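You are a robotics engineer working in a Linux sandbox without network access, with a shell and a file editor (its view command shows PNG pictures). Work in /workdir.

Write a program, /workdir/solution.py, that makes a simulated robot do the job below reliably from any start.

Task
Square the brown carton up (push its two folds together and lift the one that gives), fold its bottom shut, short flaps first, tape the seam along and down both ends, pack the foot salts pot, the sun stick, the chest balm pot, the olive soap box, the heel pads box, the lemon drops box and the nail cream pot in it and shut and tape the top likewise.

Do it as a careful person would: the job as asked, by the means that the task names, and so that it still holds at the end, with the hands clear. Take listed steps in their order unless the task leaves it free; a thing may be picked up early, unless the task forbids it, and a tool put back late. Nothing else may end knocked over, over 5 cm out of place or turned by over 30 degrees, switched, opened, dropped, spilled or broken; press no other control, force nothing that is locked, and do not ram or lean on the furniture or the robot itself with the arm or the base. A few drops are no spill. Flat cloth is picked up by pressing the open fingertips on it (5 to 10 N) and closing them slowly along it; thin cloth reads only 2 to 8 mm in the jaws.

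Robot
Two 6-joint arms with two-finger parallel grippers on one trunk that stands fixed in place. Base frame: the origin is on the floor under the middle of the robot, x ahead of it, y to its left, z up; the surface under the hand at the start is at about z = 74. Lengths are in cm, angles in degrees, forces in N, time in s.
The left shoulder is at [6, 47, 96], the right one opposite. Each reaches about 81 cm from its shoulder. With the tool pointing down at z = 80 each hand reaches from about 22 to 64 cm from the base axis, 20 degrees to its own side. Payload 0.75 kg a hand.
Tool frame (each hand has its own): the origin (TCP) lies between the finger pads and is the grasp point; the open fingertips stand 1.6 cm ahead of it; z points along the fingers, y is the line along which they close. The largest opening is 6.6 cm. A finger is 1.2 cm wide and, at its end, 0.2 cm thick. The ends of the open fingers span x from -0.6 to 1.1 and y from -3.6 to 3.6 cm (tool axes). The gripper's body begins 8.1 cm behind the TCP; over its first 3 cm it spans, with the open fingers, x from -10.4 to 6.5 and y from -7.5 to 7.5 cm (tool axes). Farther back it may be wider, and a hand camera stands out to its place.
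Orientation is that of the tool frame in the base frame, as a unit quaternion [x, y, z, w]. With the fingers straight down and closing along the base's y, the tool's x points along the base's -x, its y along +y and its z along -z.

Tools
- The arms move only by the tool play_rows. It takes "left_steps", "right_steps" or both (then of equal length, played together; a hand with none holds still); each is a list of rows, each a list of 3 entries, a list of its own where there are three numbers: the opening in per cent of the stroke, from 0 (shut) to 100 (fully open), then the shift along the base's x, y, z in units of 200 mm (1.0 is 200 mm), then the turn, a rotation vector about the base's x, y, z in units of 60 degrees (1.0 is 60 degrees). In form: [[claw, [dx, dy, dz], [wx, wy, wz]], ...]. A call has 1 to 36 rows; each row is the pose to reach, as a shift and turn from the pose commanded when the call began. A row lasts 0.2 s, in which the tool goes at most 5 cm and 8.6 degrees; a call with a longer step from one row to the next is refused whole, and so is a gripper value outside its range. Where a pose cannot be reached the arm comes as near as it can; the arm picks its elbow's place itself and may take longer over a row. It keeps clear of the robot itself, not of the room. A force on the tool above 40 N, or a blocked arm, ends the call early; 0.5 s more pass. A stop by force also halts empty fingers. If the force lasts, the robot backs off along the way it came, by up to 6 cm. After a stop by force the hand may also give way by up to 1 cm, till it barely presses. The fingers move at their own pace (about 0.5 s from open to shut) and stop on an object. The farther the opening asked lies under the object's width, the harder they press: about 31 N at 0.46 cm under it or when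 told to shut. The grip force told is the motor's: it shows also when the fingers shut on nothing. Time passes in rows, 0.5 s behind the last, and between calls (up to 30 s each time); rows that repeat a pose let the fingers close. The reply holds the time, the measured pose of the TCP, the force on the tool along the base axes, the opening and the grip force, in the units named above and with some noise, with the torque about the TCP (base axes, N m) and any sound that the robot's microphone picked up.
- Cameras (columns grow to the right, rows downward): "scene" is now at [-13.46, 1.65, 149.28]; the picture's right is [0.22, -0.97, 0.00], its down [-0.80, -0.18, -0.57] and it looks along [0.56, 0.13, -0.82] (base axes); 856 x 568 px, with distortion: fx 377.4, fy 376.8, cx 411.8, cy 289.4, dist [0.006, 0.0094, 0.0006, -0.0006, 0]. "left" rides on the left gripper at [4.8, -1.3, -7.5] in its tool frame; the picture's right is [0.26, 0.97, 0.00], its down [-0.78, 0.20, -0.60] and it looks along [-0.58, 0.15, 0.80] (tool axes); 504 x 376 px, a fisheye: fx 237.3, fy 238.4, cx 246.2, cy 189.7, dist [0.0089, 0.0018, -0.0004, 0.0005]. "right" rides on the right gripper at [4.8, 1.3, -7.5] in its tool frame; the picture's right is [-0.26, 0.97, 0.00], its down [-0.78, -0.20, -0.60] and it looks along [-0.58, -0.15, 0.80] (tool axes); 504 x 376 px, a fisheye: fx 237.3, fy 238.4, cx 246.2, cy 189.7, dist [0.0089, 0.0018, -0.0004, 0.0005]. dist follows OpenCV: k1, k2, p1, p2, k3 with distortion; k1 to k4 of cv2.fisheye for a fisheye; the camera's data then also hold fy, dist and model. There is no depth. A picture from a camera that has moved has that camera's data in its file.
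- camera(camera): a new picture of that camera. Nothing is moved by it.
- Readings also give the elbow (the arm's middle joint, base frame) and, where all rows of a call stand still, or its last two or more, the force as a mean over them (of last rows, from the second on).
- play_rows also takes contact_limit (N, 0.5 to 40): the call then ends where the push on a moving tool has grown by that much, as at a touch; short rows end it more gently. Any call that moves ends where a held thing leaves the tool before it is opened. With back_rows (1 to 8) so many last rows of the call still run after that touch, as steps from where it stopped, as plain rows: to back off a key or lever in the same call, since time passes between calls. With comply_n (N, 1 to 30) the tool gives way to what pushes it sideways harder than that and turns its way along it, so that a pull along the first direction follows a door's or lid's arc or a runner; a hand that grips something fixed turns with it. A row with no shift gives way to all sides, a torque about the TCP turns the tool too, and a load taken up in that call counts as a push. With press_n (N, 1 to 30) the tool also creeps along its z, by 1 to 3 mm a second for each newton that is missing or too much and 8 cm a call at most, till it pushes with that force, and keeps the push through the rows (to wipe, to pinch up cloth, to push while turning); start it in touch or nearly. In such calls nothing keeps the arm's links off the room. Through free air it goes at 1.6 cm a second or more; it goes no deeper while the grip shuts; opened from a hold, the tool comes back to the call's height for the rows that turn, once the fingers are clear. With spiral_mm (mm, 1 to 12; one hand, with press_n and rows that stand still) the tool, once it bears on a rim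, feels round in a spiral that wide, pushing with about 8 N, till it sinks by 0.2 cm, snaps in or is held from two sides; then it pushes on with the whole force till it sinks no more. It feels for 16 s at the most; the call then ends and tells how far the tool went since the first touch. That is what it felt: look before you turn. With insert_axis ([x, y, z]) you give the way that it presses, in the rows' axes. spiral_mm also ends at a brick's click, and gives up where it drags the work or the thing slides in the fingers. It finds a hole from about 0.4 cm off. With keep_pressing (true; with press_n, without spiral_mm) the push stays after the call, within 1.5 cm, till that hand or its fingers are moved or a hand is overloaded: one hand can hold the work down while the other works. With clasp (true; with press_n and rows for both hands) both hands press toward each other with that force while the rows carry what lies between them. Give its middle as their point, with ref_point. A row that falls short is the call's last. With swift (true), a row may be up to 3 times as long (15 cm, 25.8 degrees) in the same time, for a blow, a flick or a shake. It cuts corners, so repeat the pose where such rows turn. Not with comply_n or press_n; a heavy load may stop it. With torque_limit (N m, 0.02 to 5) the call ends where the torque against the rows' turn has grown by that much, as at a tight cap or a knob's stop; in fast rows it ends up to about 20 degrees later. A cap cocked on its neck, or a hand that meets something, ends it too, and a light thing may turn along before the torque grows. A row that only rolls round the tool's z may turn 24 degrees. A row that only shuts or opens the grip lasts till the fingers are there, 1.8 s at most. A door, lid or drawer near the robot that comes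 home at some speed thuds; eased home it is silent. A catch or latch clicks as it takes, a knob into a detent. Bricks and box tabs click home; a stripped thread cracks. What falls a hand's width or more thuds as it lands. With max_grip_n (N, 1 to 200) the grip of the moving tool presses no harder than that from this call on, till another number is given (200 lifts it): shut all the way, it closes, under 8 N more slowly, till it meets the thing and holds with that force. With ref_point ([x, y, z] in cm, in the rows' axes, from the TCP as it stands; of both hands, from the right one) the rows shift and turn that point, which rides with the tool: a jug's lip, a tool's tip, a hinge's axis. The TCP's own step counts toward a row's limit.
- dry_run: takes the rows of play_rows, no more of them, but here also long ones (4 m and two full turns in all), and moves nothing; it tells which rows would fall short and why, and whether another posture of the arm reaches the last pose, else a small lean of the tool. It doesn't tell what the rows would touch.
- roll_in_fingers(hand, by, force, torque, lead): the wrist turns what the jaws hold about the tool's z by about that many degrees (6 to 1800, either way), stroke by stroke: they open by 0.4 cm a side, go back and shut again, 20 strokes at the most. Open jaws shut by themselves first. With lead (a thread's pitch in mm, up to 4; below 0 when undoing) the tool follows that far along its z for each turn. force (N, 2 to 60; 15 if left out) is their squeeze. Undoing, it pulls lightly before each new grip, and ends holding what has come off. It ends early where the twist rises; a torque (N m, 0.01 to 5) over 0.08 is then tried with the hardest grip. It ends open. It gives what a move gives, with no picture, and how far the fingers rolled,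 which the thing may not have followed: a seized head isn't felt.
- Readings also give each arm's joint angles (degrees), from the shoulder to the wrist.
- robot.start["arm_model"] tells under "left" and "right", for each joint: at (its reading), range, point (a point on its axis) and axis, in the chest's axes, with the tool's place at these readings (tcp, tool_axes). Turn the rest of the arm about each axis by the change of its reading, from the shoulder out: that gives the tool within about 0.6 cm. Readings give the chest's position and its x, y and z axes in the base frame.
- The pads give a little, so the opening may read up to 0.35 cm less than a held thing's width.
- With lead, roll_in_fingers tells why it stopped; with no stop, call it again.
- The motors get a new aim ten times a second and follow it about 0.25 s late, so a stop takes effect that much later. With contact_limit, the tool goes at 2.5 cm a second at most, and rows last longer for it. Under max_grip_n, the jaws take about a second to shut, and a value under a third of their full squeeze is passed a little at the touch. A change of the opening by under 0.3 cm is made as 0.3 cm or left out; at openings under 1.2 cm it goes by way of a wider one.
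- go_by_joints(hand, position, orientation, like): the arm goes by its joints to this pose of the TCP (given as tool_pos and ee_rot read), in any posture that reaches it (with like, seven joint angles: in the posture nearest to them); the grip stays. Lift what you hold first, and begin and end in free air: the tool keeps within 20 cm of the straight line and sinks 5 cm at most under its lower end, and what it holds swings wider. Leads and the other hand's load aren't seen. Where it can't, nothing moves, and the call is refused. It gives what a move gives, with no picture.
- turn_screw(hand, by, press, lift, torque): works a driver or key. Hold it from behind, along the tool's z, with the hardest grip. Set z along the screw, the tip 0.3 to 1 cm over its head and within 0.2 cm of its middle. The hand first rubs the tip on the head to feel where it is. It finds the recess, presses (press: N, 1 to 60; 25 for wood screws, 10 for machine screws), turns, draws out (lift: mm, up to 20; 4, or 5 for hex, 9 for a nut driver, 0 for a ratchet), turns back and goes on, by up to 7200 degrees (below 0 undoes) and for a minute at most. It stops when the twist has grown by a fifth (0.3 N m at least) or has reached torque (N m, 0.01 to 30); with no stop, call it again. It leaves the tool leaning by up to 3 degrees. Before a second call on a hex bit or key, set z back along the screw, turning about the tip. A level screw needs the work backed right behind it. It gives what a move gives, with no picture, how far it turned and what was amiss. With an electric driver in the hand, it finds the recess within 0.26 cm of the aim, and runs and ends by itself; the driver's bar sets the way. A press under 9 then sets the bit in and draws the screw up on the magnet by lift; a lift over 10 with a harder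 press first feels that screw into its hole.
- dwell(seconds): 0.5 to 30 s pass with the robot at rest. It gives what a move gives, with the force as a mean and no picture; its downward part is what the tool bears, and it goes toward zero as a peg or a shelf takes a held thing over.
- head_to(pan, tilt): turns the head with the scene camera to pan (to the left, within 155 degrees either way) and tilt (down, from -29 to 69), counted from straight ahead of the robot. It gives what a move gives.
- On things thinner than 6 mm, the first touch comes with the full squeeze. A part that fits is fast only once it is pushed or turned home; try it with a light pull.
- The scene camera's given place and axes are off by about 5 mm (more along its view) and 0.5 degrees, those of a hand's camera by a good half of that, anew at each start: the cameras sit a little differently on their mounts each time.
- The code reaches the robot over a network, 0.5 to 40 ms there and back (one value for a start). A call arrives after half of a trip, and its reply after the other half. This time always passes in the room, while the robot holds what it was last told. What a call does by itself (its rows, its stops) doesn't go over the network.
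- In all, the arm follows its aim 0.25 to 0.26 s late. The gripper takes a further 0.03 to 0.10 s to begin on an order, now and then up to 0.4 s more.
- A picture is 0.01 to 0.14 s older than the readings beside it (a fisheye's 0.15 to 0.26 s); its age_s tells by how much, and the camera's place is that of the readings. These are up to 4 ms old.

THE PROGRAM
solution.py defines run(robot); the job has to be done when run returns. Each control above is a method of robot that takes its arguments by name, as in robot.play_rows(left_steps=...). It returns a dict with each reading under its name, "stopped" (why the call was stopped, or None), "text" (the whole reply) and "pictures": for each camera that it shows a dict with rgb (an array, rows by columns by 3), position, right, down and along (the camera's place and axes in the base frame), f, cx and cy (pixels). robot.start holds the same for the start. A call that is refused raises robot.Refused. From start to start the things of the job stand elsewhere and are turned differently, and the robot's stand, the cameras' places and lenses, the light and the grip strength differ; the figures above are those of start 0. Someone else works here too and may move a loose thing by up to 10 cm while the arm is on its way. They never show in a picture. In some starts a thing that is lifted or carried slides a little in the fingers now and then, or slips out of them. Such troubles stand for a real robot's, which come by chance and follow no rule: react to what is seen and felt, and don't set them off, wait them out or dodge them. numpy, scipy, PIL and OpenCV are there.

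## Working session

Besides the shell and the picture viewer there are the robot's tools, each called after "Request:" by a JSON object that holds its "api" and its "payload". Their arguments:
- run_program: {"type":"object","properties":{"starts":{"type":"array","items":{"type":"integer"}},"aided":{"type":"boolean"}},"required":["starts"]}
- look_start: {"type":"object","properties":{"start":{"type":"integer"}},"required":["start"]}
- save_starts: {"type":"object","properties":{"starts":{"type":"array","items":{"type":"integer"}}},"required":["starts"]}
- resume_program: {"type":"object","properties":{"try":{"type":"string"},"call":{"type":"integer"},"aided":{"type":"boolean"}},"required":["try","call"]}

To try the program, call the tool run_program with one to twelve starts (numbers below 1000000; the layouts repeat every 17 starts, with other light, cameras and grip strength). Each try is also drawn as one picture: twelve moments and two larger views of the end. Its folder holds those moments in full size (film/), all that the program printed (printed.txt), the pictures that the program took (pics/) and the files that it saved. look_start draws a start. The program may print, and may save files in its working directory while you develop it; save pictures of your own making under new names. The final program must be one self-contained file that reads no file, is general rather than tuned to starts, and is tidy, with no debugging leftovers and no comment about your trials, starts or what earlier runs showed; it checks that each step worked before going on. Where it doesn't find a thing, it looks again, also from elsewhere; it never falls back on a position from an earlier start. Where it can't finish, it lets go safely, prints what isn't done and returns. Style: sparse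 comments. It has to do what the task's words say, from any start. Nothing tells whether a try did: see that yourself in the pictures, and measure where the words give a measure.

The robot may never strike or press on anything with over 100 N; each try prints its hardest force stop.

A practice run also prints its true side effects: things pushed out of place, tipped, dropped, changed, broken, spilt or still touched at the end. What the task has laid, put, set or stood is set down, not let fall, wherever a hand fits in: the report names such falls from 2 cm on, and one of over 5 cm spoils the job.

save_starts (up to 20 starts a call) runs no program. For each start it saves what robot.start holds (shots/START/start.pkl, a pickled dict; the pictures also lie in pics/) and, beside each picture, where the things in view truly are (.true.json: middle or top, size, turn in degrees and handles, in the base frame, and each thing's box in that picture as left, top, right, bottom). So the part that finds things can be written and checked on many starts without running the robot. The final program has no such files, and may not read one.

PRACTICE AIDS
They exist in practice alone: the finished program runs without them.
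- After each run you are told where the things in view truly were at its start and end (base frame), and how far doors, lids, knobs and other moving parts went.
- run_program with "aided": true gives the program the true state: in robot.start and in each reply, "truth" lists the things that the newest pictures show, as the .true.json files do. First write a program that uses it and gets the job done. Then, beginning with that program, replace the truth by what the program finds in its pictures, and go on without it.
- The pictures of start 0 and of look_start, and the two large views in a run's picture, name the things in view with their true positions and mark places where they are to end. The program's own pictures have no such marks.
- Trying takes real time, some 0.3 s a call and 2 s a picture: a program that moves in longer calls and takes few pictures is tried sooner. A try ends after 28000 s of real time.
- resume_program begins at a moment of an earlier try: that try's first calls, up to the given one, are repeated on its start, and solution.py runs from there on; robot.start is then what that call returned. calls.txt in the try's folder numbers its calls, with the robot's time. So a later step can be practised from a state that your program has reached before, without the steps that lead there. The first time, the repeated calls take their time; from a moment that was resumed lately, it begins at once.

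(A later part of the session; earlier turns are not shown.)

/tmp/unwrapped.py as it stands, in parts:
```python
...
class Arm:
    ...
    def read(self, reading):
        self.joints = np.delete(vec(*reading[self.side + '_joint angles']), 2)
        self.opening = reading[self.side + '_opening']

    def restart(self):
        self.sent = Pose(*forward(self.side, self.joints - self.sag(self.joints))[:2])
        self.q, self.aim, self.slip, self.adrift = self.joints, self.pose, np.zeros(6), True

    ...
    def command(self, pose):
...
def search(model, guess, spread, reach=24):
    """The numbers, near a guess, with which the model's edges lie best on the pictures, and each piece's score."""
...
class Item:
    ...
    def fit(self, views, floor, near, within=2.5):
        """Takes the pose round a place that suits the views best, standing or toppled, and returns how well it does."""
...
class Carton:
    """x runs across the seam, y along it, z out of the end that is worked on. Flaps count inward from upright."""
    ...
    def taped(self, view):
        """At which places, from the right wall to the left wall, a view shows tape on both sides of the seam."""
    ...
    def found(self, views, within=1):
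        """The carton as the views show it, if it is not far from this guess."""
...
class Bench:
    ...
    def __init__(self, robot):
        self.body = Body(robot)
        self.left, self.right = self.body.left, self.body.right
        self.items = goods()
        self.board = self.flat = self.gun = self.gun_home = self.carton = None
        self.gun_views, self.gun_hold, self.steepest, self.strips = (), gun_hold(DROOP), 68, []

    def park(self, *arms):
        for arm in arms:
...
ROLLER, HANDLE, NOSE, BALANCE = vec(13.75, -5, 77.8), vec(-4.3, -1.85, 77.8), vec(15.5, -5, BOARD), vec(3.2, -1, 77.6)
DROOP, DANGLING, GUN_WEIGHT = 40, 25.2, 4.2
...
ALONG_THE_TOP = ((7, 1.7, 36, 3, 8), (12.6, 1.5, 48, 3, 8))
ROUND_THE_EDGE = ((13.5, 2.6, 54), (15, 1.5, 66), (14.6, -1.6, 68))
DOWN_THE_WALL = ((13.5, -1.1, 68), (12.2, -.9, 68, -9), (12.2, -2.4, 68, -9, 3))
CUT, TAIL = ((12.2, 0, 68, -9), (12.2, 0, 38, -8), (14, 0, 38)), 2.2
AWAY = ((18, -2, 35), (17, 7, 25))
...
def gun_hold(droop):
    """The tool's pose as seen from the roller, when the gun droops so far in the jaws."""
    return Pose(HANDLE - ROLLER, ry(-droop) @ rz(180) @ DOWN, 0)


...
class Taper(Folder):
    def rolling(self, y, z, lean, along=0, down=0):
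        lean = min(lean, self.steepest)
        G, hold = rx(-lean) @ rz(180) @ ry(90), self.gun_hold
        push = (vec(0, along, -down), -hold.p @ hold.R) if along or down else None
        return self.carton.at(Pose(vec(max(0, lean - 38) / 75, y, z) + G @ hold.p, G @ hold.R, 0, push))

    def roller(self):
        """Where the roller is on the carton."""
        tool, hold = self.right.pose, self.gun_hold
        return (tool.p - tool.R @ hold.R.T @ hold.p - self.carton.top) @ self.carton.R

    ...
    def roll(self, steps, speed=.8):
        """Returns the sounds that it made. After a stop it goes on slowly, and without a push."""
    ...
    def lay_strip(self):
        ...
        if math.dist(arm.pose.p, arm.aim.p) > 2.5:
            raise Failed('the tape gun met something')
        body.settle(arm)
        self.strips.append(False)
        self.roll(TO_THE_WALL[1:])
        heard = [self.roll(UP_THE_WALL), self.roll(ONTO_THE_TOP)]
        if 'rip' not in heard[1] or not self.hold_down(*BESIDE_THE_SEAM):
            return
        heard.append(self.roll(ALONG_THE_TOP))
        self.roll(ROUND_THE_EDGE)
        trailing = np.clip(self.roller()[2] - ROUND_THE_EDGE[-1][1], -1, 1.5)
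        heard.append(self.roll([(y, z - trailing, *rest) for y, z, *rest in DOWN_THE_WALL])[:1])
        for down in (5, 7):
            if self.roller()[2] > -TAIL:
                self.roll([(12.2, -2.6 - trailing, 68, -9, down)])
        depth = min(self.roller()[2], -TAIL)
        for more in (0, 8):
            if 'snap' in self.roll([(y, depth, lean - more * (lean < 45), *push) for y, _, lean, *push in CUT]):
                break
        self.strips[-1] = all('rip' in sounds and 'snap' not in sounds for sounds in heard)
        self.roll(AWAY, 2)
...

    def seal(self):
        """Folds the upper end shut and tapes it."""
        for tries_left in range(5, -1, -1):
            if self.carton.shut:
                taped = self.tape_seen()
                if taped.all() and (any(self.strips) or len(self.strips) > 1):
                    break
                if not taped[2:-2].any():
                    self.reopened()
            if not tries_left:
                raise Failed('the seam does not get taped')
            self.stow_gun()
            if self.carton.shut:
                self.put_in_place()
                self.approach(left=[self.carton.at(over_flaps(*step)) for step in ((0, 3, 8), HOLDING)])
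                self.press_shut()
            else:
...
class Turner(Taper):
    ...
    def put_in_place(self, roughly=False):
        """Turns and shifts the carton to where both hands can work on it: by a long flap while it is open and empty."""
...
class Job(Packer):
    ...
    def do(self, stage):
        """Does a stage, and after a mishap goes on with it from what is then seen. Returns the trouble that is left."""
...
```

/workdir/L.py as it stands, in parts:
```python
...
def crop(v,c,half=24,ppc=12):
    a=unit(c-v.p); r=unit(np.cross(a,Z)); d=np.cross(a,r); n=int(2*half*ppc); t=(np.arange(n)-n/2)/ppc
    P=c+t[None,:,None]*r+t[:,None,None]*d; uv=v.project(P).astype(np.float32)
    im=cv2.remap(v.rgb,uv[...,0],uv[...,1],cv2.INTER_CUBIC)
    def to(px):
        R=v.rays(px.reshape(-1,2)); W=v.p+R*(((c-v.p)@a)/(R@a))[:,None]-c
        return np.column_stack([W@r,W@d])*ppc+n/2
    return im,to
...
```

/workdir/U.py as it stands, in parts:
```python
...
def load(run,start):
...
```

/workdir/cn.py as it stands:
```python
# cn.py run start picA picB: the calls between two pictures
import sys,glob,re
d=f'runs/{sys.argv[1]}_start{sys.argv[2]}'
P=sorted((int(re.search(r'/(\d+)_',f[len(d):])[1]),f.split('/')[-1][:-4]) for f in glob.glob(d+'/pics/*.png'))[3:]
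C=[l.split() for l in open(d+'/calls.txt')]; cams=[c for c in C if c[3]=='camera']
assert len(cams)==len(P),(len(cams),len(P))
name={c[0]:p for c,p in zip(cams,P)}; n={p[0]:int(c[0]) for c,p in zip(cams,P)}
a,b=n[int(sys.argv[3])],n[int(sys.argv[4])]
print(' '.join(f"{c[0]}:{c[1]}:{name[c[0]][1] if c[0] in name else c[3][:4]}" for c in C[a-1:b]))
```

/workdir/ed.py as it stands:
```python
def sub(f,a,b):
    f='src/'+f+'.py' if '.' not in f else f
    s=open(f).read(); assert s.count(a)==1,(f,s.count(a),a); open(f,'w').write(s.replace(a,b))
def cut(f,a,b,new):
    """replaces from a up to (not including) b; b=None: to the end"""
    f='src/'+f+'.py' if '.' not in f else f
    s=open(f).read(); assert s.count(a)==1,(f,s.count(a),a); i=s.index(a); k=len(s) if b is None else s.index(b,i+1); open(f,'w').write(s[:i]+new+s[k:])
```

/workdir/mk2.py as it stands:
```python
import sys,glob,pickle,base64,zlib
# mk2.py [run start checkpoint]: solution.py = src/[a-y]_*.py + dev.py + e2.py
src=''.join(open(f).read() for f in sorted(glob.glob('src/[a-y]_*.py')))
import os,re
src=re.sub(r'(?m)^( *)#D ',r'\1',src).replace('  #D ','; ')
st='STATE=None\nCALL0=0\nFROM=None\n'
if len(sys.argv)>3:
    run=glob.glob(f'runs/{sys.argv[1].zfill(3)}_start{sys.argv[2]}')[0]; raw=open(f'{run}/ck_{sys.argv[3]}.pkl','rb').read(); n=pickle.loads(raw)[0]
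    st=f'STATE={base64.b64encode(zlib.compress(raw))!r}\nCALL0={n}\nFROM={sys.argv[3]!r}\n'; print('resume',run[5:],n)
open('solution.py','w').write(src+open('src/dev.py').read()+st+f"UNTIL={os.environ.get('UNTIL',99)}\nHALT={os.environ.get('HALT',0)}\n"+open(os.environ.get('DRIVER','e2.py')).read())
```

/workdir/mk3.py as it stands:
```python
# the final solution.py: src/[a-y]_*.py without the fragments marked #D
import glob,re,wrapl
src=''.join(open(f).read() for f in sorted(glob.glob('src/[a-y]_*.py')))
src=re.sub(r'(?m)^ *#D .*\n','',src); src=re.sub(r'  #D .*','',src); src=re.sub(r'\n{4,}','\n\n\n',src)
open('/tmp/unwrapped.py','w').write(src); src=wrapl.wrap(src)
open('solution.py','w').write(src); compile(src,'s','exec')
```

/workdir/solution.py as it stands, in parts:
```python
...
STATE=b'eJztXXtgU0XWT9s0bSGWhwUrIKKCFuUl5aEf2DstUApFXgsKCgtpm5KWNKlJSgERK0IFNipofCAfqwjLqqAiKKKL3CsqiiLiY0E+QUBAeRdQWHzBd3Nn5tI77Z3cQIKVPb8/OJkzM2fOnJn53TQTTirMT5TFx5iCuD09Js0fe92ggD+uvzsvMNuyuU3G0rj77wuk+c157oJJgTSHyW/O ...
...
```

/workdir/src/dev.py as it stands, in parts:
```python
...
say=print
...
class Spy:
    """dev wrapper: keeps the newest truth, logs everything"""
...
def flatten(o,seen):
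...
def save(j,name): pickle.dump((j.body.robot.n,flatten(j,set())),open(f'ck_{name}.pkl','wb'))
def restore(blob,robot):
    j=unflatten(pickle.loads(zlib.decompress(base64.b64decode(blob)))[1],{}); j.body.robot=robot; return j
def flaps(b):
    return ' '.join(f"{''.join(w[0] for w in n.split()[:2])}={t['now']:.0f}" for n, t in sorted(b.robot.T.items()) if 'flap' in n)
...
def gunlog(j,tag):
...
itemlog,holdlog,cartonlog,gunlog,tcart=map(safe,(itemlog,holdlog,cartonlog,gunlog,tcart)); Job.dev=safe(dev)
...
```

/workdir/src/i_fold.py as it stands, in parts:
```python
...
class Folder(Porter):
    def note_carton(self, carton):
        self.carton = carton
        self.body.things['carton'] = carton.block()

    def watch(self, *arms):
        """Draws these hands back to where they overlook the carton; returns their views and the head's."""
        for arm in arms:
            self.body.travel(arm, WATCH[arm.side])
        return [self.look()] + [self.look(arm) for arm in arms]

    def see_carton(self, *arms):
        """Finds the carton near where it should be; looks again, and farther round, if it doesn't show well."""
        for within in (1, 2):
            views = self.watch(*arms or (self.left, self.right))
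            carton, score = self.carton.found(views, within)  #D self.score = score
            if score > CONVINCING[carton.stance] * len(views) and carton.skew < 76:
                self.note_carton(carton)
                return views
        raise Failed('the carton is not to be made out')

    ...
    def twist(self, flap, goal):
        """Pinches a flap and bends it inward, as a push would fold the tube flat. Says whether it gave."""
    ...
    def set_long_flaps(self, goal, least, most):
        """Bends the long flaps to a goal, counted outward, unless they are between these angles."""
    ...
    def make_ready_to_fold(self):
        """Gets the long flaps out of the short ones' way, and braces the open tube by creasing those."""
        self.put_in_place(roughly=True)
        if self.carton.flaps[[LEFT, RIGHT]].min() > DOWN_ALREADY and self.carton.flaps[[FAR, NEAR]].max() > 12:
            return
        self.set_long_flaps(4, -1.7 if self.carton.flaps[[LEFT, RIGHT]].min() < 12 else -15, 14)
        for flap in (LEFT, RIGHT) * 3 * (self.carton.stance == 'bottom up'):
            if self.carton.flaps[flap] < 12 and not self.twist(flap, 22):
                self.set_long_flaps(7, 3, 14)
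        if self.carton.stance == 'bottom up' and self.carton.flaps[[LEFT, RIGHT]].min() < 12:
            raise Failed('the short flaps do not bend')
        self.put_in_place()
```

```bash
cd /workdir; cat > p.py <<'E'
from ed import *
sub('i_fold','''looks again, and farther round, if it doesn't show well."""
        for within in (1, 2):
            views = self.watch(*arms or (self.left, self.right))
            carton, score = self.carton.found(views, within)  #D self.score = score
''','''seeks farther round, and looks again, if it doesn't show well."""
        for _ in range(2):
            views = self.watch(*arms or (self.left, self.right))
            carton, score = self.carton.found(views)
            if score < (26 if carton.shut else 33) * len(views):
                carton, score = max((carton, score), self.carton.found(views, 2), key=lambda fit: fit[1])
            #D self.score = score
''')
sub('i_fold','''            if self.carton.flaps[flap] < 12 and not self.twist(flap, 22):
                self.set_long_flaps(7, 3, 14)
''','''            if self.carton.flaps[flap] < 12:
                self.put_in_place(roughly=True)
                if not self.twist(flap, 22):
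                    self.set_long_flaps(7, 3, 14)
''')
E
python p.py; cat > e7.py <<'E'
def run(robot):
    global JOB,print
    robot=Spy(robot); j=restore(STATE,robot); JOB=j; b=j.body
    for a in (j.left,j.right): a.read(robot.start); a.grip=a.opening; a.bias=np.zeros(6); a.restart()
    p=print
    def print(*a,**k):
        p(*a,**k)
        if isinstance(a[0],str) and (' read(' in a[0] or a[0]=='hold') or isinstance(a[0],list): say(*[str(x).replace('bb=90 fb=90 lb=90','') for x in a])
    j.see_carton(); say(j.do(j.seal))
E
DRIVER=e7.py python mk2.py 161 74 u
```

```text
resume 161_start74 373
```

Request:
{"api": "resume_program", "payload": {"try": "161_start74", "call": 373, "aided": true}}

```text
start 74: the program ran to its end; ended at 740 s after 112 calls; force stops 1, the hardest at 40 N; side effects: none; picture: runs/163_start74/film.png
truly, at the start (base frame, cm): foot salts pot middle [55.7, 22.8, 78.6], turned -135.0 degrees; brown carton inside top [37.0, 7.1, 82.7], turned -89.0 degrees; sun stick middle [65.7, -12.4, 75.7], turned 92.0 degrees; chest balm pot middle [57.7, 14.1, 77.0], turned -12.0 degrees; olive soap box middle [43.5, 30.0, 78.6], turned 65.0 degrees; heel pads box middle [46.1, -26.4, 78.4], turned -89.0 degrees; lemon drops box middle [39.4, -24.2, 77.9], turned 48.0 degrees; nail cream pot middle [30.6, 22.7, 77.4], turned -53.0 degrees; brown carton back bottom flap middle [32.9, -8.0, 76.0], turned to 0.0 degrees (shut 90.0, open 0.0); brown carton back wall middle [41.8, -7.8, 76.0], turned to 178.0 degrees (shut 90.0, open 0.0); brown carton left bottom flap middle [32.9, 10.6, 75.7], turned to 0.0 degrees (shut 90.0, open 0.0); brown carton front bottom flap middle [32.6, 7.0, 75.1], turned to 0.0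 degrees (shut 90.0, open 0.0); packing board middle [41.6, -0.3, 74.4], turned -89.0 degrees; brown carton left wall middle [41.4, 10.7, 75.7], turned to 2.0 degrees (shut 90.0, open 0.0); brown carton back top flap middle [50.7, -7.6, 76.0], turned to 0.0 degrees (shut 90.0, open 0.0); brown carton left top flap middle [49.9, 10.9, 75.7], turned to 0.0 degrees (shut 90.0, open 0.0)
truly, at the end (base frame, cm): brown carton middle [30.0, -18.2, 87.5], turned -46.0 degrees; foot salts pot middle [43.6, 41.8, 78.6], turned -46.0 degrees; brown carton inside top [35.5, -12.8, 92.0], turned -46.0 degrees; sun stick middle [54.1, -51.1, 77.9], turned -74.0 degrees; chest balm pot middle [51.5, 41.9, 77.0], turned 153.0 degrees; olive soap box middle [35.6, 41.5, 78.6], turned -179.0 degrees; heel pads box middle [46.0, -51.5, 77.5], turned 179.0 degrees; lemon drops box middle [38.2, -51.7, 77.0], turned 0.0 degrees; nail cream pot middle [27.3, 41.4, 77.4], turned 82.0 degrees; brown carton left bottom flap middle [30.3, -7.6, 92.2], turned to 89.9 degrees (shut 90.0, open 0.0); brown carton right bottom flap middle [40.7, -18.1, 92.2], turned to 89.9 degrees (shut 90.0, open 0.0); brown carton left wall middle [27.7, -4.8, 87.5], turned to 89.4 degrees (shut 90.0, open 0.0); brown carton right wall middle [43.4, -20.8, 87.5], turned to 89.4 degrees (shut 90.0, open 0.0); brown carton back bottom flap middle [38.3, -10.2, 92.6], turned to 90.3 degrees (shut 90.0, open 0.0); brown carton front bottom flap middle [32.7, -15.5, 92.6], turned to 90.2 degrees (shut 90.0, open 0.0); brown carton back wall middle [41.1, -7.5, 87.5], turned to 90.6 degrees (shut 90.0, open 0.0)
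truly, parts that move: brown carton back bottom flap turns from 90 (shut) to 0 (open) degrees: 0 at the start, -7.7 to 90.3 on the way, 90.3 at the end; brown carton back wall turns from 90 (shut) to 0 (open) degrees: 178 at the start, 45 to 178 on the way, 90.6 at the end; brown carton left bottom flap turns from 90 (shut) to 0 (open) degrees: 0 at the start, 0 to 112 on the way, 89.9 at the end; brown carton front bottom flap turns from 90 (shut) to 0 (open) degrees: 0 at the start, -2.2 to 90.3 on the way, 90.2 at the end; brown carton left wall turns from 90 (shut) to 0 (open) degrees: 2 at the start, 2 to 135 on the way, 89.4 at the end; brown carton back top flap turns from 90 (shut) to 0 (open) degrees: 0 at the start, 0 to 2.6 on the way, 2.3 at the end; brown carton left top flap turns from 90 (shut) to 0 (open) degrees: 0 at the start, 0 to 0 on the way, 0 at the end; brown carton front top flap turns from 90 (shut) to 0 (open) degrees: 0 at the start, -2.3 to 1.3 on the way, -0.7 at the end
436 ready read(-0.0,-17.6,0.4) true(0.4,-17.6,-0.3) lean8 side1 droop42 box(0.9,0.9) 
hold [-0.79  0.06  0.59] [-0.   -0.56  0.21]
440 (-14.5, -4.2, 15) read(0.1,-14.3,-4.0) true(-0.3,-14.4,-4.2) lean15 side1 droop42 box(0.9,0.9) 
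443 (-11.8, -3, 15, 9) read(0.0,-10.0,-3.4) true(-0.5,-12.8,-3.4) lean19 side-1 droop41 box(0.7,0.9)  rip
445 (-12.5, 1, 15, 3) read(0.1,-11.2,0.6) true(-0.4,-12.6,0.4) lean17 side-0 droop41 box(0.7,0.9)  rip
447 (-3, 1.8, 30, 3, 8) read(-0.2,-2.0,1.3) true(-0.9,-3.9,1.8) lean35 side1 droop42 box(1.1,0.8)  rip rip
450 (12.6, 1.5, 48, 3, 8) read(-0.7,15.3,-0.7) true(-1.5,15.5,-1.5) lean40 side-1 droop41 box(1.1,0.8)  rip rip rip rip
452 (14.6, -1.6, 68) read(0.5,14.8,-1.0) true(-0.3,14.5,-1.9) lean65 side-0 droop41 box(1.1,0.8) 
454 (12.2, np.float64(-3.0341942321730073), 68, -9, 3) read(0.4,11.9,-2.6) true(-0.4,12.5,-4.4) lean62 side-0 droop42 box(1.1,0.8)  rip
456 (14, np.float64(-2.614625712898871), 38) read(-0.2,14.2,-2.3) true(-1.1,16.3,-3.9) lean30 side-0 droop41 box(1.1,0.8)  snap
458 (17, 7, 25) read(-0.1,17.0,7.0) true(-1.1,19.4,5.9) lean17 side-1 droop40 box(1.1,0.8) 
460 (-18, 1, 8) read(-0.0,-17.9,1.1) true(-0.8,-16.5,0.9) lean4 side1 droop42 box(1.1,0.8) 
hold [-1.94  0.07  0.4 ] [-0.   -2.56  0.53]
466 landed read(-9.5,-33.6,-24.9) true(-7.0,-37.4,-14.5) lean86 side40 droop3 box(1.1,0.8) 
[True] [1 1 1 1 1 1 1 1 1 1 1 1 1]
None
```

```bash
cd /workdir; python cn.py 161 74 913 927; python cn.py 161 74 972 985; python cn.py 161 74 1031 1045;  python cn.py 161 74 1289 1302; python cn.py 161 74 521 534; cat > c100.py <<'E'
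from U import *
j,V=load(161,74); j.body.robot=None
j.note_carton(Carton('bottom up',35.3,-14.4,44.1,-.5,(90,)*4))
for n in (427,428): pickle.dump((n,flatten(j,set())),open(f'runs/161_start74/ck_u{n}.pkl','wb'))
E
python c100.py; cat > e8.py <<'E'
def run(robot):
    global JOB,print
    robot=Spy(robot); j=restore(STATE,robot); JOB=j; b=j.body; print=say
    say(robot.start.get('heard'),robot.start['stopped'],robot.start['right_ft_force'])
    for a in (j.left,j.right): a.read(robot.start); a.grip=0; a.bias=np.zeros(6); a.restart()
    gunlog(j,'now'); robot.camera(camera='left'); robot.camera(camera='right')
E
DRIVER=e8.py python mk2.py 161 74 u427
```

```text
867:1389.4:913_scene 868:1391.1:play 869:1391.8:play 870:1392.5:play 871:1394.6:play 872:1396.5:play 873:1402.1:play 874:1406.6:play 875:1412.7:play 876:1416.9:play 877:1419.0:play 878:1423.3:play 879:1425.7:play 880:1430.4:play 881:1430.7:927_scene
926:1505.1:972_scene 927:1506.7:play 928:1507.7:play 929:1509.8:play 930:1511.8:play 931:1517.3:play 932:1521.9:play 933:1528.1:play 934:1532.2:play 935:1534.3:play 936:1538.6:play 937:1541.0:play 938:1545.7:play 939:1546.0:985_scene
985:1621.4:1031_scene 986:1623.0:play 987:1623.7:play 988:1624.4:play 989:1626.6:play 990:1628.5:play 991:1634.0:play 992:1638.5:play 993:1645.2:play 994:1649.3:play 995:1651.4:play 996:1655.8:play 997:1658.1:play 998:1662.8:play 999:1663.1:1045_scene
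1243:2113.3:1289_scene 1244:2114.9:play 1245:2115.6:play 1246:2117.8:play 1247:2119.7:play 1248:2125.2:play 1249:2129.7:play 1250:2135.9:play 1251:2140.0:play 1252:2142.1:play 1253:2146.4:play 1254:2148.8:play 1255:2153.5:play 1256:2153.8:1302_scene
479:772.6:521_scene 480:774.2:play 481:775.1:play 482:777.2:play 483:779.1:play 484:784.6:play 485:789.2:play 486:795.3:play 487:799.4:play 488:801.6:play 489:805.7:play 490:808.0:play 491:812.7:play 492:813.0:534_scene
resume 161_start74 427
```

Request:
{"api": "resume_program", "payload": {"try": "161_start74", "call": 427, "aided": true}}

```text
start 74: the program ran to its end; ended at 679 s after 3 calls; force stops 0; side effects: pk carton back bottom is still touched; pk gun is still touched; picture: runs/164_start74/film.png
truly, at the start (base frame, cm): foot salts pot middle [55.7, 22.8, 78.6], turned -135.0 degrees; brown carton inside top [37.0, 7.1, 82.7], turned -89.0 degrees; sun stick middle [65.7, -12.4, 75.7], turned 92.0 degrees; chest balm pot middle [57.7, 14.1, 77.0], turned -12.0 degrees; olive soap box middle [43.5, 30.0, 78.6], turned 65.0 degrees; heel pads box middle [46.1, -26.4, 78.4], turned -89.0 degrees; lemon drops box middle [39.4, -24.2, 77.9], turned 48.0 degrees; nail cream pot middle [30.6, 22.7, 77.4], turned -53.0 degrees; brown carton back bottom flap middle [32.9, -8.0, 76.0], turned to 0.0 degrees (shut 90.0, open 0.0); brown carton back wall middle [41.8, -7.8, 76.0], turned to 178.0 degrees (shut 90.0, open 0.0); brown carton left bottom flap middle [32.9, 10.6, 75.7], turned to 0.0 degrees (shut 90.0, open 0.0); brown carton front bottom flap middle [32.6, 7.0, 75.1], turned to 0.0 degrees (shut 90.0, open 0.0); packing board middle [41.6, -0.3, 74.4], turned -89.0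 degrees; brown carton left wall middle [41.4, 10.7, 75.7], turned to 2.0 degrees (shut 90.0, open 0.0); brown carton back top flap middle [50.7, -7.6, 76.0], turned to 0.0 degrees (shut 90.0, open 0.0); brown carton left top flap middle [49.9, 10.9, 75.7], turned to 0.0 degrees (shut 90.0, open 0.0)
truly, at the end (base frame, cm): brown carton middle [30.0, -18.5, 87.5], turned -45.0 degrees; foot salts pot middle [43.6, 41.8, 78.6], turned -46.0 degrees; brown carton inside top [35.4, -13.0, 92.0], turned -45.0 degrees; sun stick middle [54.1, -51.1, 77.9], turned -74.0 degrees; chest balm pot middle [51.5, 41.9, 77.0], turned 153.0 degrees; olive soap box middle [35.6, 41.5, 78.6], turned -179.0 degrees; heel pads box middle [46.0, -51.5, 77.5], turned 179.0 degrees; lemon drops box middle [38.2, -51.7, 77.0], turned 0.0 degrees; nail cream pot middle [27.3, 41.4, 77.4], turned 82.0 degrees; brown carton back bottom flap middle [38.3, -10.4, 92.6], turned to 90.3 degrees (shut 90.0, open 0.0); brown carton back wall middle [41.0, -7.7, 87.5], turned to 91.0 degrees (shut 90.0, open 0.0); red tape gun middle [19.8, 0.1, 104.5], turned -46.0 degrees; brown carton left bottom flap middle [30.2, -7.9, 92.2], turned to 90.0 degrees (shut 90.0, open 0.0); brown carton front bottom flap middle [32.7, -15.8, 92.6], turned to 90.3 degrees (shut 90.0, open 0.0); brown carton left wall middle [27.5, -5.2, 87.5], turned to 89.0 degrees (shut 90.0, open 0.0); brown carton right wall middle [43.4, -21.0, 87.5], turned to 89.0 degrees (shut 90.0, open 0.0)
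truly, parts that move: brown carton back bottom flap turns from 90 (shut) to 0 (open) degrees: 0 at the start, -1.4 to 90.4 on the way, 90.3 at the end; brown carton back wall turns from 90 (shut) to 0 (open) degrees: 178 at the start, 90.8 to 178 on the way, 91 at the end; brown carton left bottom flap turns from 90 (shut) to 0 (open) degrees: 0 at the start, 0 to 111.8 on the way, 90 at the end; brown carton front bottom flap turns from 90 (shut) to 0 (open) degrees: 0 at the start, -1.3 to 90.3 on the way, 90.3 at the end; brown carton left wall turns from 90 (shut) to 0 (open) degrees: 2 at the start, 2 to 89.2 on the way, 89 at the end; brown carton back top flap turns from 90 (shut) to 0 (open) degrees: 0 at the start, 0 to 0 on the way, 0 at the end; brown carton left top flap turns from 90 (shut) to 0 (open) degrees: 0 at the start, 0 to 0 on the way, 0 at the end; brown carton right bottom flap turns from 90 (shut) to 0 (open) degrees: 24.2 at the start, 24.2 to 113.3 on the way, 90 at the end
rip, rip, rip, rip None [1.1, -12.3, -6.0]
428 now read(-1.7,15.5,0.1) true(-1.5,15.2,-1.8) lean40 side-0 droop42 box(1.0,0.8) bb=90 fb=90 lb=90
```

```bash
cd /workdir; cat > c100.py <<'E'
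from U import *
j,V=load(161,74); j.body.robot=None
j.note_carton(Carton('bottom up',34.7,-14.7,44.1,-.5,(90,)*4))
for n in (427,): pickle.dump((n,flatten(j,set())),open(f'runs/161_start74/ck_u{n}.pkl','wb'))
E
python c100.py; cat > e8.py <<'E'
def run(robot):
    global JOB,print
    robot=Spy(robot); j=restore(STATE,robot); JOB=j; b=j.body; print=say
    for a in (j.left,j.right): a.read(robot.start); a.grip=0; a.bias=np.zeros(6); a.restart()
    a=j.right; h=gun_hold(DROOP); j.gun_hold=h._replace(p=h.p+(-1.5,0,.5)); a.load=GUN_WEIGHT,(BALANCE-HANDLE)@h.R
    a.command(j.rolling(*ALONG_THE_TOP[0])); a.sent=a.command(j.rolling(*ALONG_THE_TOP[1]))
    for s in (*ROUND_THE_EDGE,*DOWN_THE_WALL): j.roll([s])
    j.roll([(12.2,-2.6,68,-9),(12.2,-2.6,38,-8),(14,-2.6,38)]); j.roll(AWAY,2); j.roll([(17,7,25),(-18,7,10)],2.5)
E
DRIVER=e8.py python mk2.py 161 74 u427
```

```text
resume 161_start74 427
```

Request:
{"api": "resume_program", "payload": {"try": "161_start74", "call": 427, "aided": true}}

```text
start 74: the program ran to its end; ended at 699 s after 18 calls; force stops 0; side effects: pk carton back bottom is still touched; pk gun is still touched; picture: runs/165_start74/film.png
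truly, at the start (base frame, cm): foot salts pot middle [55.7, 22.8, 78.6], turned -135.0 degrees; brown carton inside top [37.0, 7.1, 82.7], turned -89.0 degrees; sun stick middle [65.7, -12.4, 75.7], turned 92.0 degrees; chest balm pot middle [57.7, 14.1, 77.0], turned -12.0 degrees; olive soap box middle [43.5, 30.0, 78.6], turned 65.0 degrees; heel pads box middle [46.1, -26.4, 78.4], turned -89.0 degrees; lemon drops box middle [39.4, -24.2, 77.9], turned 48.0 degrees; nail cream pot middle [30.6, 22.7, 77.4], turned -53.0 degrees; brown carton back bottom flap middle [32.9, -8.0, 76.0], turned to 0.0 degrees (shut 90.0, open 0.0); brown carton back wall middle [41.8, -7.8, 76.0], turned to 178.0 degrees (shut 90.0, open 0.0); brown carton left bottom flap middle [32.9, 10.6, 75.7], turned to 0.0 degrees (shut 90.0, open 0.0); brown carton front bottom flap middle [32.6, 7.0, 75.1], turned to 0.0 degrees (shut 90.0, open 0.0); packing board middle [41.6, -0.3, 74.4], turned -89.0 degrees; brown carton left wall middle [41.4, 10.7, 75.7], turned to 2.0 degrees (shut 90.0, open 0.0); brown carton back top flap middle [50.7, -7.6, 76.0], turned to 0.0 degrees (shut 90.0, open 0.0); brown carton left top flap middle [49.9, 10.9, 75.7], turned to 0.0 degrees (shut 90.0, open 0.0)
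truly, at the end (base frame, cm): brown carton middle [30.0, -18.5, 87.5], turned -45.0 degrees; foot salts pot middle [43.6, 41.8, 78.6], turned -46.0 degrees; brown carton inside top [35.4, -13.0, 92.0], turned -45.0 degrees; sun stick middle [54.1, -51.1, 77.9], turned -74.0 degrees; chest balm pot middle [51.5, 41.9, 77.0], turned 153.0 degrees; olive soap box middle [35.6, 41.5, 78.6], turned -179.0 degrees; heel pads box middle [46.0, -51.5, 77.5], turned 179.0 degrees; lemon drops box middle [38.2, -51.7, 77.0], turned 0.0 degrees; nail cream pot middle [27.3, 41.4, 77.4], turned 82.0 degrees; brown carton back bottom flap middle [38.3, -10.4, 92.6], turned to 90.3 degrees (shut 90.0, open 0.0); brown carton back wall middle [41.0, -7.7, 87.5], turned to 91.0 degrees (shut 90.0, open 0.0); red tape gun middle [50.0, -28.2, 113.5], turned -24.0 degrees; brown carton left bottom flap middle [30.2, -8.0, 92.2], turned to 90.0 degrees (shut 90.0, open 0.0); brown carton right bottom flap middle [40.8, -18.2, 92.2], turned to 90.0 degrees (shut 90.0, open 0.0); brown carton front bottom flap middle [32.7, -15.8, 92.6], turned to 90.3 degrees (shut 90.0, open 0.0); brown carton left wall middle [27.5, -5.2, 87.5], turned to 89.0 degrees (shut 90.0, open 0.0)
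truly, parts that move: brown carton back bottom flap turns from 90 (shut) to 0 (open) degrees: 0 at the start, 0 to 90.3 on the way, 90.3 at the end; brown carton back wall turns from 90 (shut) to 0 (open) degrees: 178 at the start, 91 to 178 on the way, 91 at the end; brown carton left bottom flap turns from 90 (shut) to 0 (open) degrees: 0 at the start, 0 to 90 on the way, 90 at the end; brown carton front bottom flap turns from 90 (shut) to 0 (open) degrees: 0 at the start, 0 to 90.3 on the way, 90.3 at the end; brown carton left wall turns from 90 (shut) to 0 (open) degrees: 2 at the start, 2 to 89 on the way, 89 at the end; brown carton back top flap turns from 90 (shut) to 0 (open) degrees: 0 at the start, 0 to 0 on the way, 0 at the end; brown carton left top flap turns from 90 (shut) to 0 (open) degrees: 0 at the start, 0 to 0 on the way, 0 at the end; brown carton right wall turns from 90 (shut) to 0 (open) degrees: 89 at the start, 89 to 89 on the way, 89 at the end
429 (13.5, 2.6, 54) read(0.4,12.5,2.7) true(-0.9,13.2,1.9) lean51 side0 droop42 box(1.7,0.6) bb=90 fb=90 lb=90
431 (15, 1.5, 66) read(0.6,14.1,1.9) true(-0.7,14.7,0.8) lean63 side1 droop42 box(1.7,0.6) bb=90 fb=90 lb=90
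433 (14.6, -1.6, 68) read(0.6,13.6,-1.1) true(-0.8,14.1,-2.1) lean65 side0 droop42 box(1.7,0.6) bb=90 fb=90 lb=90
435 (13.5, -1.1, 68) read(0.6,12.4,-1.1) true(-0.6,12.9,-2.1) lean66 side1 droop42 box(1.7,0.6) bb=90 fb=90 lb=90
437 (12.2, -0.9, 68, -9) read(0.7,11.0,-0.2) true(-1.1,12.5,-2.3) lean63 side-1 droop40 box(1.7,0.6) bb=90 fb=90 lb=90 rip
439 (12.2, -2.4, 68, -9, 3) read(0.5,11.0,-1.9) true(-1.2,12.7,-4.4) lean61 side-0 droop41 box(1.7,0.6) bb=90 fb=90 lb=90 rip
441 (14, -2.6, 38) read(-0.1,12.9,-2.4) true(-2.3,16.1,-3.9) lean29 side-3 droop39 box(1.7,0.6) bb=90 fb=90 lb=90 snap
443 (17, 7, 25) read(0.1,15.8,6.7) true(-1.5,18.9,5.9) lean18 side-1 droop41 box(1.7,0.6) bb=90 fb=90 lb=90
445 (-18, 7, 10) read(0.2,-19.0,6.5) true(0.3,-17.5,6.7) lean6 side2 droop44 box(1.7,0.6) bb=90 fb=90 lb=90
```

```bash
cd /workdir; python - <<'E'
from PIL import Image
import glob
F=sorted(glob.glob('runs/164_start74/pics/*scene.png'))[-1:]+sorted(glob.glob('runs/165_start74/pics/*scene.png'))[-9:]
M=Image.new('RGB',(1750,700))
for i,f in enumerate(F): M.paste(Image.open(f).convert('RGB').crop((400,220,575,395)).resize((350,350)),(350*(i%5),350*(i//5)))
M.save('v/a.png')
E
```

```text
(no output)
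```

View /workdir/v/a.png

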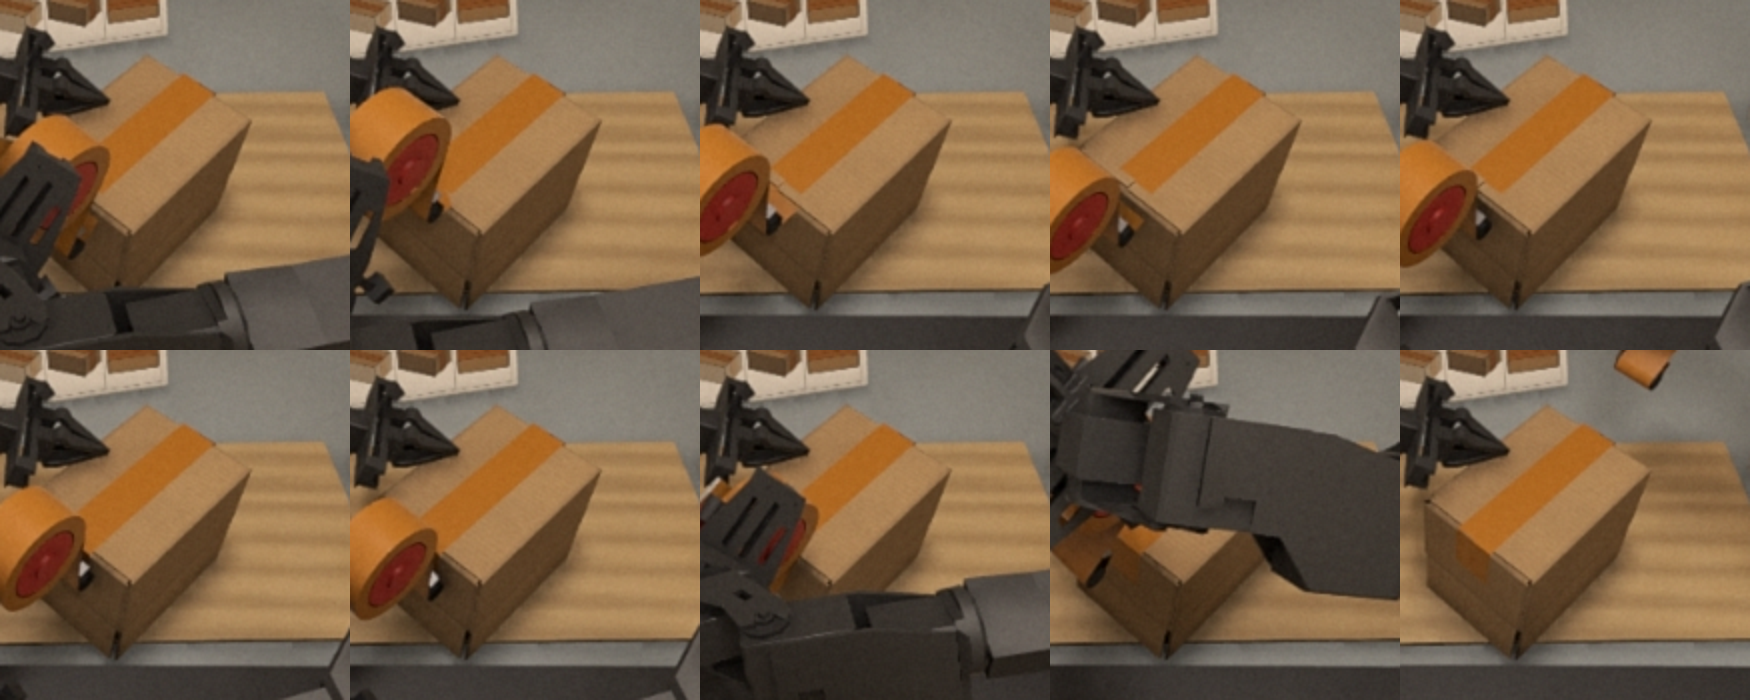

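```bash
cd /workdir; python - <<'E'
import glob,re
import numpy as np
def rt(l):
    m=re.search(r'read\((.*?)\) true\((.*?)\) lean(\d+)',l)
    return m and ([float(x) for x in m[1].split(',')],[float(x) for x in m[2].split(',')],int(m[3]))
rows=[]
for f in sorted(glob.glob('runs/*/log.txt')):
    cur={}
    for l in open(f):
        if '(-3, 1.8, 30' in l: cur={'top':rt(l)}
        elif re.match(r'\d+ \(14\.6, -',l): cur['pre']=rt(l); cur['nom']=l.split(')')[0].split('(')[1]
        elif re.match(r'\d+ \(12\.2,.* -9, 3\)',l): cur['down']=rt(l); cur['rip']='rip' in l
        elif re.match(r'\[(True|False)',l) and cur.get('pre') and cur.get('down') and cur.get('top'):
            rows.append((f[5:-8],cur,l.strip()[-9:])); cur={}
rows.sort(key=lambda r:r[1]['pre'][1][2])
print(len(rows))
for f,c,t in rows:
    if '0' in t or not c['rip'] or c['pre'][1][2]>-.75 or c['pre'][1][2]<-2: print(f,c['nom'],'top',c['top'][0][2],'pre r/t',c['pre'][0][2],c['pre'][1][2],'down r/t',c['down'][0][2],c['down'][1][1:],c['rip'],t)
d=np.array([(c['top'][0][2],c['top'][0][1]-c['top'][1][1],c['pre'][1][2]-c['pre'][0][2],c['pre'][0][2],c['pre'][1][2],c['down'][0][2],c['down'][1][2]) for f,c,t in rows]); print(d.mean(0).round(2),d.std(0).round(2),d.min(0),d.max(0)); print(np.corrcoef(d.T)[2].round(2))
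E
```

```text
69
150_start11 14.6, -1.6, 68 top 1.4 pre r/t -0.8 -21.5 down r/t -2.5 [-27.2, -21.5] True  1 1 1 1]
104_start11 14.6, -1.6, 68 top 1.4 pre r/t -1.4 -2.5 down r/t -2.1 [12.6, -4.3] True  1 1 1 1]
107_start12 14.6, -1.6, 68 top 1.2 pre r/t -1.4 -2.5 down r/t -2.4 [12.6, -4.4] True  1 1 1 1]
109_start16 14.6, -1.6, 68 top 1.5 pre r/t -1.4 -2.5 down r/t -2.3 [12.6, -4.1] True  1 1 1 1]
151_start11 14.6, -1.6, 68 top 1.3 pre r/t -1.2 -2.1 down r/t -2.2 [12.7, -4.4] True  1 1 1 1]
150_start3 14.6, -1.6, 68 top 1.4 pre r/t -1.1 -2.0 down r/t -2.6 [12.5, -4.5] True  0 0 1 1]
104_start7 14.6, -1.6, 68 top 1.5 pre r/t -0.9 -1.7 down r/t -2.2 [12.5, -3.8] True  0 0 1 1]
113_start19 14.6, -1.6, 68 top 2.0 pre r/t -0.5 -1.5 down r/t -2.5 [12.6, -5.4] True  0 0 1 1]
150_start2 14.6, -1.6, 68 top 2.0 pre r/t -0.2 -1.1 down r/t -2.6 [12.5, -4.4] True  1 0 1 1]
107_start15 14.6, -1.6, 68 top 1.8 pre r/t -0.4 -0.7 down r/t -2.3 [12.5, -3.5] True  1 1 1 1]
151_start2 14.6, -1.6, 68 top 1.9 pre r/t -0.4 -0.7 down r/t -2.5 [12.5, -3.5] True  1 1 1 1]
117_start28 14.6, -1.6, 68 top 1.8 pre r/t -0.4 -0.6 down r/t -2.5 [12.4, -3.8] True  1 1 1 1]
150_start5 14.6, -1.6, 68 top 1.9 pre r/t -0.4 -0.6 down r/t -2.6 [12.5, -3.7] True  1 1 1 1]
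117_start28 14.6, -1.6, 68 top 1.8 pre r/t -0.3 -0.5 down r/t -2.2 [12.5, -3.2] True  1 1 1 1]
113_start20 14.6, -1.6, 68 top 1.8 pre r/t -0.5 -0.4 down r/t -2.3 [12.7, -3.2] True  1 1 1 1]
126_start10 14.6, -1.6, 68 top 1.7 pre r/t -0.0 -0.1 down r/t -2.4 [12.6, -3.6] True  1 1 1 1]
113_start19 14.6, -1.6, 68 top -0.3 pre r/t 0.5 1.9 down r/t -1.5 [0.6, 2.3] False  0 0 0 1]
[ 1.58  2.08 -0.87 -0.77 -1.64 -2.46 -4.26] [0.29 2.56 2.44 0.35 2.49 0.21 2.27] [ -0.3   0.5 -20.7  -1.4 -21.5  -2.8 -21.5] [ 2.  22.   1.4  0.5  1.9 -1.5  2.3]
[ 0.04 -0.93  1.    0.09  0.99  0.1   0.96]
```

```bash
cd /workdir; for r in 150_start3 104_start7 113_start19 150_start2; do echo $r; grep -h "(12.6, 1.5, 48\|(-3, 1.8\|^\[[TF]" runs/$r/log.txt | sed 's/bb=.*lb=[0-9]*//; s/box([^)]*)//' | cut -c1-150 | head -6; done; python - <<'E'
import glob,re
for d in sorted(glob.glob('runs/1[2-6]*_start*')):
    if glob.glob(d+'/log.txt') or int(d.split('start')[1])<30: continue
    P=sorted((int(f.split('/')[-1].split('_')[0]),f.split('_')[-1][0]) for f in glob.glob(d+'/pics/*.png'))
    n=[b[0] for a,b,c,e in zip(P,P[1:],P[2:],P[3:]) if a[1]+b[1]+c[1]=='slr' and b[0]-a[0] in (3,4,5,6) and c[0]-b[0] in(3,4,5,6) and a[0]>300]
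    if len(n)>2: print(d,n,'gun slip' if 'gun slipped' in open(d+'/printed.txt').read() else '')
E
```

```text
150_start3
399 (-3, 1.8, 30, 3, 8) read(-0.1,-2.7,1.4) true(-0.1,-4.6,1.7) lean36 side0 droop40   rip rip
402 (12.6, 1.5, 48, 3, 8) read(-0.9,15.1,-1.0) true(-1.3,15.2,-1.9) lean41 side-1 droop39   rip rip rip rip
[True] [1 1 1 1 1 1 1 1 1 0 0 1 1]
[True] [0 0 1 1 1 0 1 1 1 0 0 1 1]
[True] [0 0 1 1 1 0 1 1 1 0 0 1 1]
104_start7
427 (-3, 1.8, 30, 3, 8) read(-0.1,-2.2,1.5) true(-0.8,-3.6,1.8) lean35 side-1 droop41   rip rip rip
430 (12.6, 1.5, 48, 3, 8) read(-0.9,15.4,-0.8) true(-1.3,15.4,-1.4) lean42 side0 droop42   rip rip rip rip
[True] [1 1 1 1 1 1 1 1 1 0 0 1 1]
497 (-3, 1.8, 30, 3, 8) read(0.0,-2.4,1.4) true(-0.6,-4.1,1.8) lean36 side-1 droop40   rip rip
500 (12.6, 1.5, 48, 3, 8) read(-0.9,15.4,-0.9) true(-1.2,15.6,-1.8) lean40 side-1 droop40   rip rip rip rip
[True, True] [1 1 1 1 1 1 1 1 1 1 1 1 1]
113_start19
3860 (-3, 1.8, 30, 3, 8) read(0.1,-2.4,1.7) true(0.9,-7.2,1.8) lean42 side1 droop36   rip rip
3863 (12.6, 1.5, 48, 3, 8) read(-0.2,14.2,0.7) true(0.9,9.3,1.9) lean57 side-0 droop36   rip rip rip rip rip
[True] [1 1 1 1 1 1 1 1 1 1 1 1 1]
4283 (-3, 1.8, 30, 3, 8) read(0.3,-2.4,2.0) true(1.4,-6.8,1.8) lean41 side3 droop39  bt=90 ft=90 lt=90 rip rip
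4286 (12.6, 1.5, 48, 3, 8) read(0.4,14.3,1.2) true(1.4,10.0,1.8) lean55 side3 droop38  bt=90 ft=90 lt=90 rip rip rip rip rip
[False] [1 1 1 1 1 1 1 0 0 0 0 1 1]
150_start2
415 (-3, 1.8, 30, 3, 8) read(0.3,-2.2,2.0) true(0.1,-2.7,1.8) lean31 side1 droop37   rip rip
418 (12.6, 1.5, 48, 3, 8) read(-0.5,15.7,-0.3) true(-0.5,15.3,-0.9) lean41 side0 droop37   rip rip rip rip
[True] [1 1 1 1 1 1 1 1 1 1 0 1 1]
[True] [1 1 1 1 1 1 1 1 1 1 1 1 1]
runs/161_start74 [494, 553, 946, 1003, 1064, 1121, 1180, 1202, 1262] 
```

```bash
cd /workdir; cat > p.py <<'E'
from ed import *
sub('j_tape',"(15, 1.5, 66), (14.6, -1.6, 68))","(15, 1.5, 66), (14.6, -1.15, 68))")
sub('j_tape',"((13.5, -1.1, 68), (12.2, -.9, 68, -9), (12.2, -2.4, 68, -9, 3))","((13.5, -.65, 68), (12.2, -.45, 68, -9), (12.2, -2.4, 68, -9, 3))")
sub('j_tape','''        heard.append(self.roll(ALONG_THE_TOP))
        self.roll(ROUND_THE_EDGE)
        trailing = np.clip(self.roller()[2] - ROUND_THE_EDGE[-1][1], -1, 1.5)
        heard.append(self.roll([(y, z - trailing, *rest) for y, z, *rest in DOWN_THE_WALL])[:1])
''','''        harder, higher = self.amends
        heard.append(self.roll([(*rest, down + harder) for *rest, down in ALONG_THE_TOP]))
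        self.roll([(y, z + higher * (z < 0), lean) for y, z, lean in ROUND_THE_EDGE])
        trailing = np.clip(self.roller()[2] - ROUND_THE_EDGE[-1][1] - higher, -1, 1.5)
        heard.append(self.roll([(y, z - trailing + higher * (z > -TAIL), *rest) for y, z, *rest in DOWN_THE_WALL])[:1])
''')
sub('j_tape','''    def seal(self):''','''    def amend(self, taped):
        """After a gap at the left edge the roller is to press harder, and to meet the wall higher; lower if it missed that."""
        if taped[2] and not taped[3:].all():
            self.amends = np.clip(self.amends + (1.5 * (not taped[-3]), .5 if taped[-1] else -.4), (0, -1.2), (3, 1))

    def seal(self):''')
sub('j_tape','''                if not taped[2:-2].any():
''','''                self.amend(taped)
                if not taped[2:-2].any():
''')
sub('g_bench','''self.strips = (), gun_hold(DROOP), 68, []
''','''self.strips = (), gun_hold(DROOP), 68, []
        self.amends = np.zeros(2)
''')
E
python p.py; python mk3.py; python unused.py; python cn.py 161 74 72 200 2>/dev/null | tr ' ' '\n' | grep _ | cut -d: -f3 | tr '\n' ' '; ls runs/161_start74/pics | grep png | sed 's/.png//; s/_scene/s/; s/_left/l/; s/_right/r/' | sort -n | awk '$1+0>62 && $1+0<250' | tr '\n' ' '
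```

```text
unused local gun_likeness score 1124
unused local gun_likeness score 1126
unused def run 2818
[(100, 278), (110, 123), (120, 6), (130, 0), (140, 0), (150, 0)]
071s 072s 076r 077r 082r 094s 097r 099r 104r 115r 129l 133l 140l 148l 151l 158l 168l 174l 184r 187r 192r 203s 206r 209r 212r 217r 230s 233r 236r 240r 247r 
```

```bash
cd /workdir; cp solution.py old/solution_166.py; cp -r src old/src_166
```

```text
(no output)
```

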